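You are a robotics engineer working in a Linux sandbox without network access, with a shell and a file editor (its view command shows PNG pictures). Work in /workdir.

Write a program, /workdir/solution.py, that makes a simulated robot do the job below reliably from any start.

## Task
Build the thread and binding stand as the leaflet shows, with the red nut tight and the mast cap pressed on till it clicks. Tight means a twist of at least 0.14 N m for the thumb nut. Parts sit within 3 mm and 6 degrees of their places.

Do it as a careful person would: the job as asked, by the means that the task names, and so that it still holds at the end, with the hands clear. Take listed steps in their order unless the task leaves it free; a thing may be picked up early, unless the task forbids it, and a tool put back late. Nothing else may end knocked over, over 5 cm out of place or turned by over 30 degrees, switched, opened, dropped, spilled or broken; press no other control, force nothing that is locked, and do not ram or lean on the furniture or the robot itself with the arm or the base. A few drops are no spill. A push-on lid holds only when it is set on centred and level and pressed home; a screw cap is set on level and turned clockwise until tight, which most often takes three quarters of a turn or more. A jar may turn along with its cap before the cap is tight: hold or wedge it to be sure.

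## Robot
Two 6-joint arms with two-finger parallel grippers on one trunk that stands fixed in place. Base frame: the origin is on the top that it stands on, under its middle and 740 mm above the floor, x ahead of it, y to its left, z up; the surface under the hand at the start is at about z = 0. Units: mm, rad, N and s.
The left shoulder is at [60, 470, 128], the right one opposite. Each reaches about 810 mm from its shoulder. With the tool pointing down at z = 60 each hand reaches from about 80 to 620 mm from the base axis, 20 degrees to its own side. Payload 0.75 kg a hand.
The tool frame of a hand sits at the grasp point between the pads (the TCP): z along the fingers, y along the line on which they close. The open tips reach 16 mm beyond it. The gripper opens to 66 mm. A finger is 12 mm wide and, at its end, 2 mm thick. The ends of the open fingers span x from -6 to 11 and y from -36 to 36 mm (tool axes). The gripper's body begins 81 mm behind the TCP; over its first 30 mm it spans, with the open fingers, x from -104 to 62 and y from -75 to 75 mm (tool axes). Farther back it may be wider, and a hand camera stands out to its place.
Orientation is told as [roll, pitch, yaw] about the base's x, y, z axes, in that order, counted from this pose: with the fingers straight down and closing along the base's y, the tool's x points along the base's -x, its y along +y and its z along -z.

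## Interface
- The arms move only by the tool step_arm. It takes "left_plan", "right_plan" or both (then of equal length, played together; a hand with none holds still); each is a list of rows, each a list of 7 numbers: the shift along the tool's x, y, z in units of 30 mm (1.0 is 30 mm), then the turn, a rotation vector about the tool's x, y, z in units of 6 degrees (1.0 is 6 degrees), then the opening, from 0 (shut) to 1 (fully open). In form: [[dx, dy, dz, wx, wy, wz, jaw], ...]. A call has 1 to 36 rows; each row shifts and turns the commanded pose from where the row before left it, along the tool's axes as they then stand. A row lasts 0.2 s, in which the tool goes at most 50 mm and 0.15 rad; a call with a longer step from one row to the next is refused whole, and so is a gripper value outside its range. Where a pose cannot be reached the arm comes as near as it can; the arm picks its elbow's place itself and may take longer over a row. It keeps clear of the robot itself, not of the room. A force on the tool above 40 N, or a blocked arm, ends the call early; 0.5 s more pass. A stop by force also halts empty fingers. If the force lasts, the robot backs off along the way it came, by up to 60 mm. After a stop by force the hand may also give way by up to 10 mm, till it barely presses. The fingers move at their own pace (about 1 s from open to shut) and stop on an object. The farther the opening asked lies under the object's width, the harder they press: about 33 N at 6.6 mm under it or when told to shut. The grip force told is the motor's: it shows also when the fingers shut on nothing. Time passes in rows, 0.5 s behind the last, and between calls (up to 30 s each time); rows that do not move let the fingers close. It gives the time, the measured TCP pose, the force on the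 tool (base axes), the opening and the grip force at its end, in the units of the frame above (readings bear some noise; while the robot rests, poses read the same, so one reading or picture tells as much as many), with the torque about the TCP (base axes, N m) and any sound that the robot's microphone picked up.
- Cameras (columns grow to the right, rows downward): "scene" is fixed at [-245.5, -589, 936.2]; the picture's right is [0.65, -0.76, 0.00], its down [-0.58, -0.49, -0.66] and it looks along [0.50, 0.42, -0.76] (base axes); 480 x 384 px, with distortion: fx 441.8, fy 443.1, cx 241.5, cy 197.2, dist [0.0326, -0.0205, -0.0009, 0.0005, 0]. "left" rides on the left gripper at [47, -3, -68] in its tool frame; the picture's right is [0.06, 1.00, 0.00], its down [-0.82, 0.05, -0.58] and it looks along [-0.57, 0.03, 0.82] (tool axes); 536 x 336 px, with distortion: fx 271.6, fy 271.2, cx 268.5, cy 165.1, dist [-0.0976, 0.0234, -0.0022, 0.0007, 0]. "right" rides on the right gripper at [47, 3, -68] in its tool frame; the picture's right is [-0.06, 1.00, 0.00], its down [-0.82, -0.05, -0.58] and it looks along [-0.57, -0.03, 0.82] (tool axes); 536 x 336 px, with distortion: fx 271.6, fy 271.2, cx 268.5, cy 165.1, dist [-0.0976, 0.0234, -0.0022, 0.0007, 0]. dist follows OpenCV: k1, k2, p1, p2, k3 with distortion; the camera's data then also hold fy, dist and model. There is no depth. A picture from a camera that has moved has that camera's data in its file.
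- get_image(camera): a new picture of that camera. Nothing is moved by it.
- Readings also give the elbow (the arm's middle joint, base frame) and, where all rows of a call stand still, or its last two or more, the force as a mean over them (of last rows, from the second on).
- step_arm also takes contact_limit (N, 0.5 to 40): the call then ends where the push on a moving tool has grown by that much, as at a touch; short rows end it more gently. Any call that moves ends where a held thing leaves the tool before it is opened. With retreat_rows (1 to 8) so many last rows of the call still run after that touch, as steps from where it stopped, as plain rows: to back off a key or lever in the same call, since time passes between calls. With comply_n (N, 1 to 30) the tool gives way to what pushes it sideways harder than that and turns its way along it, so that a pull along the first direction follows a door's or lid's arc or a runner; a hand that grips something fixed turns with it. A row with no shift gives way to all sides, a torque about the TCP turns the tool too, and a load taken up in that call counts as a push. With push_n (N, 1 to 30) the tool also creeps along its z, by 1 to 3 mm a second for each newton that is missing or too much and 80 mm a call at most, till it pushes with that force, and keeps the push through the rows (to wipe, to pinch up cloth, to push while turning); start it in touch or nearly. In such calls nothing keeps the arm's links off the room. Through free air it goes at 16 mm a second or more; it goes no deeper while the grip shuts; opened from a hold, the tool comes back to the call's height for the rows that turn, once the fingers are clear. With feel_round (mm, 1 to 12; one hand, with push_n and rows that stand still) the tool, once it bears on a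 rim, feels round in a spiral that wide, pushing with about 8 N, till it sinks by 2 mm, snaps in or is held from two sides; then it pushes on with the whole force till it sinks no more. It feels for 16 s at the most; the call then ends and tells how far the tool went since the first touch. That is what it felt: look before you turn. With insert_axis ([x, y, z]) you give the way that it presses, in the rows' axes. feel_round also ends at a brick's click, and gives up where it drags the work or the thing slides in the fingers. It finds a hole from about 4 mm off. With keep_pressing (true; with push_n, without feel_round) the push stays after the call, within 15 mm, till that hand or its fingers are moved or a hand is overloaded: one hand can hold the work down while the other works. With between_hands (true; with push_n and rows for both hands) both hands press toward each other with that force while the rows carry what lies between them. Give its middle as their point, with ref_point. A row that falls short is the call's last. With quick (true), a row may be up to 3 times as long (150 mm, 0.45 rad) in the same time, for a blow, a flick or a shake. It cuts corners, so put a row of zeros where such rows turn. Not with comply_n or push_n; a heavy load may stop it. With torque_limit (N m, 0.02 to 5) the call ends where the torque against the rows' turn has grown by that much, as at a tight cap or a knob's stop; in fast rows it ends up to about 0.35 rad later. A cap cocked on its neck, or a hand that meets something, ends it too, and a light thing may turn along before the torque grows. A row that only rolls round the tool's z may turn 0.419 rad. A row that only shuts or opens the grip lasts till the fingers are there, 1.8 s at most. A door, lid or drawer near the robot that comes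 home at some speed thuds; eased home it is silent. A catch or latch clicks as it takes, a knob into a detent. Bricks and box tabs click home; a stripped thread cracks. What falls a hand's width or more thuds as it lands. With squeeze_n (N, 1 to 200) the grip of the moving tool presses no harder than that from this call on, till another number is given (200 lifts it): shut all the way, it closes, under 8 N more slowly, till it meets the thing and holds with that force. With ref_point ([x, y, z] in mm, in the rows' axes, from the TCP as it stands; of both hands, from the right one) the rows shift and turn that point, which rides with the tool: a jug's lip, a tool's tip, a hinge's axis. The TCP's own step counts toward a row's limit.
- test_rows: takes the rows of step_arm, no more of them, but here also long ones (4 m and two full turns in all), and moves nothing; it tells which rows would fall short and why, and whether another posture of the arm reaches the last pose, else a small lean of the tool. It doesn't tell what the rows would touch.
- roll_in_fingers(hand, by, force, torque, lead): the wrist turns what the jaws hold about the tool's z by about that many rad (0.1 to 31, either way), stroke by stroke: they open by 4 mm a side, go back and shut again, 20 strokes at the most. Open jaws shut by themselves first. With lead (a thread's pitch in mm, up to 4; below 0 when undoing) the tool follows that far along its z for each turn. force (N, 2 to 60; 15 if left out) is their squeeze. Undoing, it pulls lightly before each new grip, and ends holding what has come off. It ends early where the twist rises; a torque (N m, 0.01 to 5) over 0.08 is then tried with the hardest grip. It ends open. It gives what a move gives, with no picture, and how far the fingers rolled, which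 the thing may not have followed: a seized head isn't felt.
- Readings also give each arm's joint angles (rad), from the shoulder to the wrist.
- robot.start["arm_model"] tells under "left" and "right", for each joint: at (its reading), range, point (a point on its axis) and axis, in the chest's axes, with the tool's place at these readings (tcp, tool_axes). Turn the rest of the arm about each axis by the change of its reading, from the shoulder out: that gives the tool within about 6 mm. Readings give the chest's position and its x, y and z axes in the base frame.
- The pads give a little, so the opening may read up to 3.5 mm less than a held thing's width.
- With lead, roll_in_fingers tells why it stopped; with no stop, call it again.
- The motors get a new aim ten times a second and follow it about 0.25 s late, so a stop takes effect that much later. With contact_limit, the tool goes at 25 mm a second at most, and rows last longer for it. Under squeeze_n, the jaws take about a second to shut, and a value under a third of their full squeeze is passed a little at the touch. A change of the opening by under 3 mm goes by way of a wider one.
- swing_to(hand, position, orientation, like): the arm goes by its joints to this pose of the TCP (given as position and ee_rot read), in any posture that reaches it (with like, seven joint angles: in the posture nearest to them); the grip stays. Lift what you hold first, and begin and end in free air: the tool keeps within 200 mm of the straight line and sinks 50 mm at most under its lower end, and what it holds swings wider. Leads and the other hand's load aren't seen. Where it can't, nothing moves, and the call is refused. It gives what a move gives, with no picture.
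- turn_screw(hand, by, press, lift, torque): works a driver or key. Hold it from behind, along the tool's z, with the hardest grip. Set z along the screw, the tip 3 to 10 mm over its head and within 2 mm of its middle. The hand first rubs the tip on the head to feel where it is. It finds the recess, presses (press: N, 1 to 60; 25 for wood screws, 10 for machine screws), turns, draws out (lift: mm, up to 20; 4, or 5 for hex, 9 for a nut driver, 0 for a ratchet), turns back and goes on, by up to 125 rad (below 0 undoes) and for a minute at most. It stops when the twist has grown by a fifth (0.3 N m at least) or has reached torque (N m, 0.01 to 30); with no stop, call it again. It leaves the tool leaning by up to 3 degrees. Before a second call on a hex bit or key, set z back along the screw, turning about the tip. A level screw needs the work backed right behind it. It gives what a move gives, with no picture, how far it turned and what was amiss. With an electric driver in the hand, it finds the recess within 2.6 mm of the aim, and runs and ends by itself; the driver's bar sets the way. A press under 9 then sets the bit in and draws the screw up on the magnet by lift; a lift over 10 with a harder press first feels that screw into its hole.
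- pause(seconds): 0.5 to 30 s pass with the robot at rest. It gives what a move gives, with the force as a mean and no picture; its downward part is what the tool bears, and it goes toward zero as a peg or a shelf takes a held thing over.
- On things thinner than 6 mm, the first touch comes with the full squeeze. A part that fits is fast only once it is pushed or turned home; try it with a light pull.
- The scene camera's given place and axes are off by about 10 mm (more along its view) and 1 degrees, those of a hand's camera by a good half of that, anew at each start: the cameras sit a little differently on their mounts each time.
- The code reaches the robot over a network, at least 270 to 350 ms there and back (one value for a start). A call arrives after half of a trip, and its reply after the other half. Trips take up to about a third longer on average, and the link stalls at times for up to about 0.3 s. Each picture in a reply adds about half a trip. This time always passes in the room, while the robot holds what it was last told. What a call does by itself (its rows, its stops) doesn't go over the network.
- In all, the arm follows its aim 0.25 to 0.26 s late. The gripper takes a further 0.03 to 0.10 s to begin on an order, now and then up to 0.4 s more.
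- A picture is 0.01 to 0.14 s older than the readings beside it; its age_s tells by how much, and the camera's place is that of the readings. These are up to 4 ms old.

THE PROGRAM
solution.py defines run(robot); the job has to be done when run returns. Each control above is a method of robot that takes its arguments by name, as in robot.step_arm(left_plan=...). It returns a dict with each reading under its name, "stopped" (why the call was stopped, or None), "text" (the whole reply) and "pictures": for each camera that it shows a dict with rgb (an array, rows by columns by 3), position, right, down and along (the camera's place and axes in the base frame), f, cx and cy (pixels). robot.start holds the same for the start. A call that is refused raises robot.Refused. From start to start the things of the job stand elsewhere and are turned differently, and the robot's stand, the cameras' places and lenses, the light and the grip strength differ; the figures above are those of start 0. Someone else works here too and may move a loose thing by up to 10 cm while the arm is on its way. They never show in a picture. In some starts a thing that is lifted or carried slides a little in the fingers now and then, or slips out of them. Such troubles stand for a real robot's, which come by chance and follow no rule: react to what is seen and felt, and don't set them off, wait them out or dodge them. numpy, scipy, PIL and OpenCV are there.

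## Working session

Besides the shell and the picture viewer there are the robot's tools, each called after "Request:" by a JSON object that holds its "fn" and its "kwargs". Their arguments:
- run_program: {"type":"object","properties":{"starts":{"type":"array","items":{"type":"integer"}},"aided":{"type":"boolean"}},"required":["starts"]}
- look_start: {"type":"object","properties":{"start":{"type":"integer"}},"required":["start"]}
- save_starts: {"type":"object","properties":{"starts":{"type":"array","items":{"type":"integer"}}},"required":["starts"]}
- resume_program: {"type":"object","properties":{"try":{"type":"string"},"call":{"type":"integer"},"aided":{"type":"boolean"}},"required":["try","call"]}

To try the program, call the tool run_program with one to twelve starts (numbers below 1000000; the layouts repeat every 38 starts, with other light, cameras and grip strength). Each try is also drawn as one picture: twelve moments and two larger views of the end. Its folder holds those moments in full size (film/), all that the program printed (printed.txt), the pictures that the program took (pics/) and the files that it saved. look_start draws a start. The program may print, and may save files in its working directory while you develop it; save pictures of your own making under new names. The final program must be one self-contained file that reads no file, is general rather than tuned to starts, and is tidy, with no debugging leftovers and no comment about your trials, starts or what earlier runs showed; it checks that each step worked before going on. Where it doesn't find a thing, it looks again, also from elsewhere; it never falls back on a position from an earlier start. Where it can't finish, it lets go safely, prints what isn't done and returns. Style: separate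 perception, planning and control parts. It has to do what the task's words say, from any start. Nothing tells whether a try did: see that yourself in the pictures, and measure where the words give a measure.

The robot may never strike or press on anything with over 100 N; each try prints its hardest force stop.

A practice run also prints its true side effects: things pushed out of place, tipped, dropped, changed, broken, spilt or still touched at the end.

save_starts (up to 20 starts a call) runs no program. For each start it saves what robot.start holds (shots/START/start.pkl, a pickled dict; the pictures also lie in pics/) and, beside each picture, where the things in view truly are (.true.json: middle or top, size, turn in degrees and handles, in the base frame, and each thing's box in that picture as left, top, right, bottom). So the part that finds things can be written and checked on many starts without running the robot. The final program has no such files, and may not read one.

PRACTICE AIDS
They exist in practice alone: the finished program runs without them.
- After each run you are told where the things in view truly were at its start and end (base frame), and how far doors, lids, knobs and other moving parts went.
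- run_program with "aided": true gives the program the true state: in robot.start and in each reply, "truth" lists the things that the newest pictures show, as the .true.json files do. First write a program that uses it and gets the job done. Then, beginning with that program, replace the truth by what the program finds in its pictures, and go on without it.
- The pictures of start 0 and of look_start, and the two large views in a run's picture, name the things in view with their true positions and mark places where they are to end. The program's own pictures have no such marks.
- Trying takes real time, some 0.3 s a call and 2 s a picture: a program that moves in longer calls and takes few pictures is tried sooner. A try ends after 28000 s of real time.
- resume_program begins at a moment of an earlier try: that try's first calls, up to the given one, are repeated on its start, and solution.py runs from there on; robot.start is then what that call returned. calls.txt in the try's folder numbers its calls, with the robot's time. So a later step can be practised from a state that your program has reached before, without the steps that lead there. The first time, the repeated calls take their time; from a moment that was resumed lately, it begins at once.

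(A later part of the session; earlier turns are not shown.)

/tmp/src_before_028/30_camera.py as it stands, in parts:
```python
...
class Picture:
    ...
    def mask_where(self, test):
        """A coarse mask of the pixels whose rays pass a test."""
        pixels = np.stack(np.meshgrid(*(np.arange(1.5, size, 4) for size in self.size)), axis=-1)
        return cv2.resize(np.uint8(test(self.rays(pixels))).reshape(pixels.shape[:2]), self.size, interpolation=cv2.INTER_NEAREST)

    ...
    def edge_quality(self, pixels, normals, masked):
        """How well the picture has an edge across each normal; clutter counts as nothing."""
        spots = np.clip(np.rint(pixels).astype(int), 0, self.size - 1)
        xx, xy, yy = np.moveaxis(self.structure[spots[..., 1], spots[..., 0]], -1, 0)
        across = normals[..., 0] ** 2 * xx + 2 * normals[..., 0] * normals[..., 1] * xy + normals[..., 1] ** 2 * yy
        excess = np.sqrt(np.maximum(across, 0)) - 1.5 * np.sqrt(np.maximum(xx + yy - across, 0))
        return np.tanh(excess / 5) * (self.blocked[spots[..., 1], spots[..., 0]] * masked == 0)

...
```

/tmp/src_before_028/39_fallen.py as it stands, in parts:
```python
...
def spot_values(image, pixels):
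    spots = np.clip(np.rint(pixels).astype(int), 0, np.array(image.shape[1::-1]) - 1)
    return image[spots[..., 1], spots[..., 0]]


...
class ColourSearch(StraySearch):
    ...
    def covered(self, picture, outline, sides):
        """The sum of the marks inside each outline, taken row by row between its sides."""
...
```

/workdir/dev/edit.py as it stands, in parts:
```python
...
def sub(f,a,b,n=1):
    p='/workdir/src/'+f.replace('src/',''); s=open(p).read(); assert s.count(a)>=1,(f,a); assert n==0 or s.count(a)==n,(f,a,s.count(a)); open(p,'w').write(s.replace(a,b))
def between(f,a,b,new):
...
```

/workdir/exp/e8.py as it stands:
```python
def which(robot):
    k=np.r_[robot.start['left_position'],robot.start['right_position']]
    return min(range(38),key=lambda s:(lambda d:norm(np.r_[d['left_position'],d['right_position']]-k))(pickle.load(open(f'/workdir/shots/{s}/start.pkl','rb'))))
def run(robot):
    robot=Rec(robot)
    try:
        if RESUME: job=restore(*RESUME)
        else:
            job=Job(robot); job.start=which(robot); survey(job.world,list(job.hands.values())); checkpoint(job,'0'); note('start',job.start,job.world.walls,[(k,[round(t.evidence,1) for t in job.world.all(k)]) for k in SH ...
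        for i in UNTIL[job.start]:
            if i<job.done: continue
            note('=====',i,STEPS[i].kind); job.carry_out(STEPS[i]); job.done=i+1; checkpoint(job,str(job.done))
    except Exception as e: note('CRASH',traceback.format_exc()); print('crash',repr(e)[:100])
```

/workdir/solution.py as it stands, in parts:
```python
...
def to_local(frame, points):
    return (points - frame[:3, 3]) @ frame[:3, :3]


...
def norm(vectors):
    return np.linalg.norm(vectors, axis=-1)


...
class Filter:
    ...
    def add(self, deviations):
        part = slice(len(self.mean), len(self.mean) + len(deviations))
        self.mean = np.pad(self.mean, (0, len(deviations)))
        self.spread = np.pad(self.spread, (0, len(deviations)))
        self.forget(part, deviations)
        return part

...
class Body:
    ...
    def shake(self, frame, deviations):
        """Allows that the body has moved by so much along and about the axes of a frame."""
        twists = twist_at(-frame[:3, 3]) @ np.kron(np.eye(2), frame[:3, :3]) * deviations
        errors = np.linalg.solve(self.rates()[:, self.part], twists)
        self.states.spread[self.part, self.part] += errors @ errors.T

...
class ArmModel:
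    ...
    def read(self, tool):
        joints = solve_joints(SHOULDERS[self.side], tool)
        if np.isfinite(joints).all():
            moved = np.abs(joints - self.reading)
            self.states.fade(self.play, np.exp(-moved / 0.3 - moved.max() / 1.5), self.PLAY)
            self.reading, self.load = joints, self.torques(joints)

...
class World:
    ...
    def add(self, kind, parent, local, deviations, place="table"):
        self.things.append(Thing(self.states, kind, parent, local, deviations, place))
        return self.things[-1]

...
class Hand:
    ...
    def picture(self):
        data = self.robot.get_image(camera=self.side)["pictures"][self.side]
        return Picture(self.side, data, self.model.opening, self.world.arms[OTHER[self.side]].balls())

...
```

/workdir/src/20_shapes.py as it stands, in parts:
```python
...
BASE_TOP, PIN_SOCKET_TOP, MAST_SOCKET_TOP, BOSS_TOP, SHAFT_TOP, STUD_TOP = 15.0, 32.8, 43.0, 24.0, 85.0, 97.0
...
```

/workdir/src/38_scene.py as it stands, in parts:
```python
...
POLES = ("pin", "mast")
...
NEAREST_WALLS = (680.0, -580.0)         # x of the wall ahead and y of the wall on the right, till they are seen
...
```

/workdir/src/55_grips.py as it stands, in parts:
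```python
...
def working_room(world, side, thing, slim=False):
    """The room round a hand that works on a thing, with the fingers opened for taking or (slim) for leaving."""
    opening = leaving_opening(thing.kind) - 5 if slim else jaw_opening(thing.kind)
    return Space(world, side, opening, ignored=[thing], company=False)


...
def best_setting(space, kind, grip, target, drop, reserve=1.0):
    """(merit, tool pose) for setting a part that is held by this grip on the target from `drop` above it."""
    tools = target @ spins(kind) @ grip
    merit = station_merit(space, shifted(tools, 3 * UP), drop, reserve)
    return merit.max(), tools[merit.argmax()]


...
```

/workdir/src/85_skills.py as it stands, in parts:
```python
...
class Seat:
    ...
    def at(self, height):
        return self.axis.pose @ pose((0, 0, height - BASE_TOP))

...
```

```bash
cat /tmp/a.txt /tmp/b.txt | sed 's/np.float64//g' | cut -c1-200
```

```text
023_start0 55 22 [ 756. -743.] rack [(0.69)] [('pin', 5), ('pin', 5), ('mast', 6)] []
023_start12 58 22 [ 808. -735.] rack [(0.64)] [('pin', 4), ('pin', 4), ('mast', 4)] []
023_start17 46 22 [ 812. -688.] rack [(0.35), (0.68)] [('pin', 7), ('pin', 8), ('mast', 6)] [('blue cone', 999)]
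023_start22 47 22 [ 792. -796.] rack [(0.73)] [('pin', 13), ('pin', 13), ('mast', 11)] [('holder', 16), ('felt', 999), ('disc', 18), ('disc', 19), ('roll', 20), ('collar', 17)]
023_start3 53 22 [ 804. -844.] rack [(0.63)] [('pin', 2), ('pin', 1), ('mast', 1)] []
023_start6 46 22 [ 796. -784.] rack [(0.61)] [('pin', 6), ('pin', 6), ('mast', 6)] []
024_start10 43 22 [ 748. -796.] rack [(0.61)] [('pin', 8), ('pin', 8), ('mast', 7)] []
024_start2 49 22 [ 760. -640.] rack [(0.66)] [('pin', 3), ('pin', 3), ('mast', 2)] []
024_start25 54 22 [ 760. -741.] rack [(0.63)] [('pin', 10), ('pin', 10), ('mast', 10)] []
024_start31 37 22 [ 812. -695.] rack [(0.7)] [('pin', 2), ('pin', 2), ('mast', 2)] []
024_start33 42 22 [ 799. -738.] rack [(0.38), (0.64)] [('pin', 4), ('pin', 5), ('mast', 4)] []
024_start36 44 22 [ 764. -738.] rack [(0.58)] [('pin', 10), ('pin', 7), ('mast', 11)] []
026_start41 37 22 [ 800. -843.] rack [(0.7)] [('pin', 2), ('pin', 2), ('mast', 2)] []
027_start50 39 22 [ 804. -734.] rack [(0.56)] [('pin', 4), ('pin', 4), ('mast', 4)] []
027_start52 29 22 [ 810. -688.] rack [(0.57)] [('pin', 2), ('pin', 2), ('mast', 3)] []
027_start54 37 22 [ 752. -741.] rack [(0.6)] [('pin', 4), ('pin', 4), ('mast', 5)] []
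027_start56 49 22 [ 800. -788.] rack [(0.58)] [('pin', 3), ('pin', 4), ('mast', 2)] []
027_start58 48 22 [ 800. -792.] rack [(0.37), (0.71)] [('pin', 1), ('pin', 2), ('mast', 2)] []
027_start60 33 22 [ 792. -797.] rack [(0.67)] [('pin', 13), ('pin', 14), ('mast', 12)] [('holder', 17), ('felt', 24), ('disc', 20), ('disc', 21), ('roll', 22), ('collar', 18)]
023_start11 59 21 [ 744. -744.] rack [(0.34), (0.65)] [('pin', 9), ('pin', 10), ('mast', 8)] [('holder', 108)]
023_start16 52 22 [ 756. -734.] rack [(0.66)] [('pin', 4), ('pin', 4), ('mast', 4)] []
023_start18 50 22 [ 792. -793.] rack [(0.62)] [('pin', 5), ('pin', 6), ('mast', 4)] []
023_start28 48 22 [ 807. -733.] rack [(0.58)] [('pin', 5), ('pin', 4), ('mast', 6)] []
023_start5 54 22 [ 804. -743.] rack [(0.6)] [('pin', 5), ('pin', 6), ('mast', 4)] []
023_start8 46 22 [ 796. -689.] rack [(0.67)] [('pin', 5), ('pin', 6), ('mast', 6)] []
024_start13 41 22 [ 816. -588.] rack [(0.66)] [('pin', 5), ('pin', 5), ('mast', 5)] []
024_start23 44 22 [ 795. -743.] rack [(0.54)] [('pin', 7), ('pin', 8), ('mast', 6)] [('felt', 17), ('disc', 16), ('disc', 17), ('roll', 18)]
024_start26 46 22 [ 808. -690.] rack [(0.66)] [('pin', 5), ('pin', 4), ('mast', 5)] []
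024_start32 39 22 [ 776. -640.] rack [(0.57)] [('pin', 9), ('pin', 10), ('mast', 9)] []
024_start35 37 22 [ 806. -688.] rack [(0.58)] [('pin', 4), ('pin', 4), ('mast', 3)] []
024_start4 40 22 [ 804. -740.] rack [(0.71)] [('pin', 6), ('pin', 6), ('mast', 6)] []
026_start48 43 22 [ 752. -800.] rack [(0.26), (0.62)] [('pin', 9), ('pin', 9), ('mast', 8)] []
027_start51 34 22 [ 806. -588.] rack [(0.7)] [('pin', 4), ('pin', 4), ('mast', 4)] []
027_start53 34 22 [ 760. -739.] rack [(0.6)] [('pin', 8), ('pin', 8), ('mast', 8)] []
027_start55 36 22 [ 816. -688.] rack [(0.62)] [('pin', 9), ('pin', 9), ('mast', 10)] []
027_start57 38 22 [ 803. -747.] rack [(0.69)] [('pin', 8), ('pin', 8), ('mast', 6)] []
027_start59 47 22 [ 799. -688.] rack [(0.65)] [('pin', 3), ('pin', 4), ('mast', 3)] []
027_start61 43 22 [ 798. -744.] rack [(0.63)] [('pin', 8), ('pin', 8), ('mast', 7)] [('felt', 16), ('disc', 16), ('roll', 16)]
```

```bash
cd /workdir && cat mkfinal.sh && ./mkfinal.sh && wc -l solution.py && awk 'length>135{print FILENAME": "FNR": "length}' solution.py; grep -nE "note\(|\.fits|self\.options|pickle|open\(" solution.py; python - <<'EOF'
import ast,re
s=open('/workdir/solution.py').read(); t=ast.parse(s)
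names=set()
for n in ast.walk(t):
    if isinstance(n,(ast.FunctionDef,ast.ClassDef)): names.add(n.name)
    if isinstance(n,ast.Name) and isinstance(n.ctx,ast.Store): names.add(n.id)
    if isinstance(n,ast.alias): names.add(n.asname or n.name)
print([n for n in names if len(re.findall(r'\b'+re.escape(n)+r'\b',s))<2])
EOF
```

```text
#!/bin/bash
# builds the final solution.py: the sources without their development lines
cd /workdir; cat src/[0-9]*.py | grep -v -E '^\s*note\(|picture\.fits\.append|self\.(options|guesses) = (options|guesses)$' | sed -e 's/self.other_arm, self.fits = camera, opening, other_arm, \[\]/self.other_arm = camera, opening, other_arm/' > solution.py
python -m py_compile solution.py && python -m pyflakes solution.py 2>/dev/null; grep -n -E 'note\(|\.fits|self\.guesses' solution.py; wc -l solution.py
2719 solution.py
2719 solution.py
solution.py: 548: 138
solution.py: 1010: 148
solution.py: 1444: 136
solution.py: 1463: 140
solution.py: 1524: 136
solution.py: 2271: 136
solution.py: 2363: 138
solution.py: 2407: 139
solution.py: 2449: 142
[]
```

```bash
cd /workdir && awk 'length>130{print FILENAME":"FNR": "$0}' src/*.py | grep -v "note("
```

```text
src/20_shapes.py:290:         return ((offsets ** 2).sum(axis=1) - 2 * share * along + share ** 2 * lengths < (self.radii - 3 * margin) ** 2).any(axis=1)
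src/30_camera.py:82:             [shape.hides(to_local(frame, self.eye + 1500 * rays), to_local(frame, self.eye), -3) for shape, frame in solids], axis=0)), 3)
src/30_camera.py:249:         terms = sum((np.linalg.solve(np.eye(6) + fit.weight @ blur, np.c_[fit.weight, fit.pull]) for fit in fits), np.zeros((6, 7)))
src/38_scene.py:125:         self.add(kind, None, frame, [1.5, 1.5, 4 if kind in POLES else 1.5, tilt, tilt, 0.03 if kind in TURN_MATTERS else 1e-5]).evidence = ATTESTED
src/38_scene.py:400:             nearest = max([abs(NEAREST_WALLS[axis])] + [outward * part.position[axis] + part.shape.high[0] + 55 for part in parts])
src/38_scene.py:412:             printed = cv2.morphologyEx(cv2.morphologyEx(marks, cv2.MORPH_CLOSE, np.ones((21, 21))), cv2.MORPH_OPEN, np.ones((11, 11)))
src/39_fallen.py:39:         table = picture.mask_where(lambda rays: self.on_table(picture.eye - rays * picture.eye[2] / np.minimum(rays[:, 2:], -1e-3)))
src/39_fallen.py:100:         left, right = (spot_values(sums, np.stack([(columns * (sign * sides[:, None, :, 1] > 0)).sum(axis=2) + 0.5, rows + 1], axis=-1))
src/39_fallen.py:114:         return self.covered(picture, outline, sides) / size.prod() + 0.35 * (edges.mean(axis=0) * norm(sides)).sum(axis=1) / size.sum()
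src/39_fallen.py:119:         grid = self.spot + np.stack(np.meshgrid(span, span, np.arange(5, self.HIGHEST + self.shape.centre[2], 6.0)), axis=-1).reshape(-1, 3)
src/39_fallen.py:160:         heights = spot_values(self.ground, frames[:, None, :2, 3] + self.stations[:, None] * frames[:, None, :2, 2] - self.corners[0])
src/39_fallen.py:181:         sharp = picture.edge_quality(flanks, normals, True) - np.maximum(picture.edge_quality(flanks + 3.5 * outward, normals, True), 0)
src/39_fallen.py:193:         length = norm(ends[:, 1] - ends[:, 0]) * spot_values(self.marks[picture], np.linspace(ends[:, 0], ends[:, 1], 9)).mean(axis=0)
src/50_space.py:39:         gaps = np.minimum.reduce([centres[..., 2] - floor, self.walls[0] - centres[..., 0], centres[..., 1] - self.walls[1]]) - radii
src/55_grips.py:138:     return [pose(spot, about(2, yaw)) for spot in chosen[:14] for yaw in (np.arange(4) * np.pi / 4 if thing.kind == "guide" else [0])]
src/58_views.py:16:     heading, dip, distance = (grid.ravel() for grid in np.meshgrid(np.radians(np.arange(0, 360, 15)), np.radians(dips), distances))
src/85_skills.py:82:     merit, tool = best_setting(working_room(hand.world, hand.side, thing, slim=True), thing.kind, inverse(thing.local), target, drop, 0)
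src/85_skills.py:174:         self.seat.axis.shake(self.seat.at(BASE_TOP), [0.2, 0.2, 0, 0, 0, 0] + bool(self.seat.pole) * np.array([0, 0, 0, 0.008, 0.008, 0]))
src/85_skills.py:219:             height -= np.clip(min(abs(height - mark) for mark in (*self.step.gates[1:], self.step.seat) if mark < height + 9) - 1, 2.5, 14)
src/85_skills.py:262:         self.thing = self.world.add(kind, seat.base, local, [self.PLAY, self.PLAY, 0.2 if kind in POLES else 1.0, 0.012, 0.012, 0.03], "seat")
```

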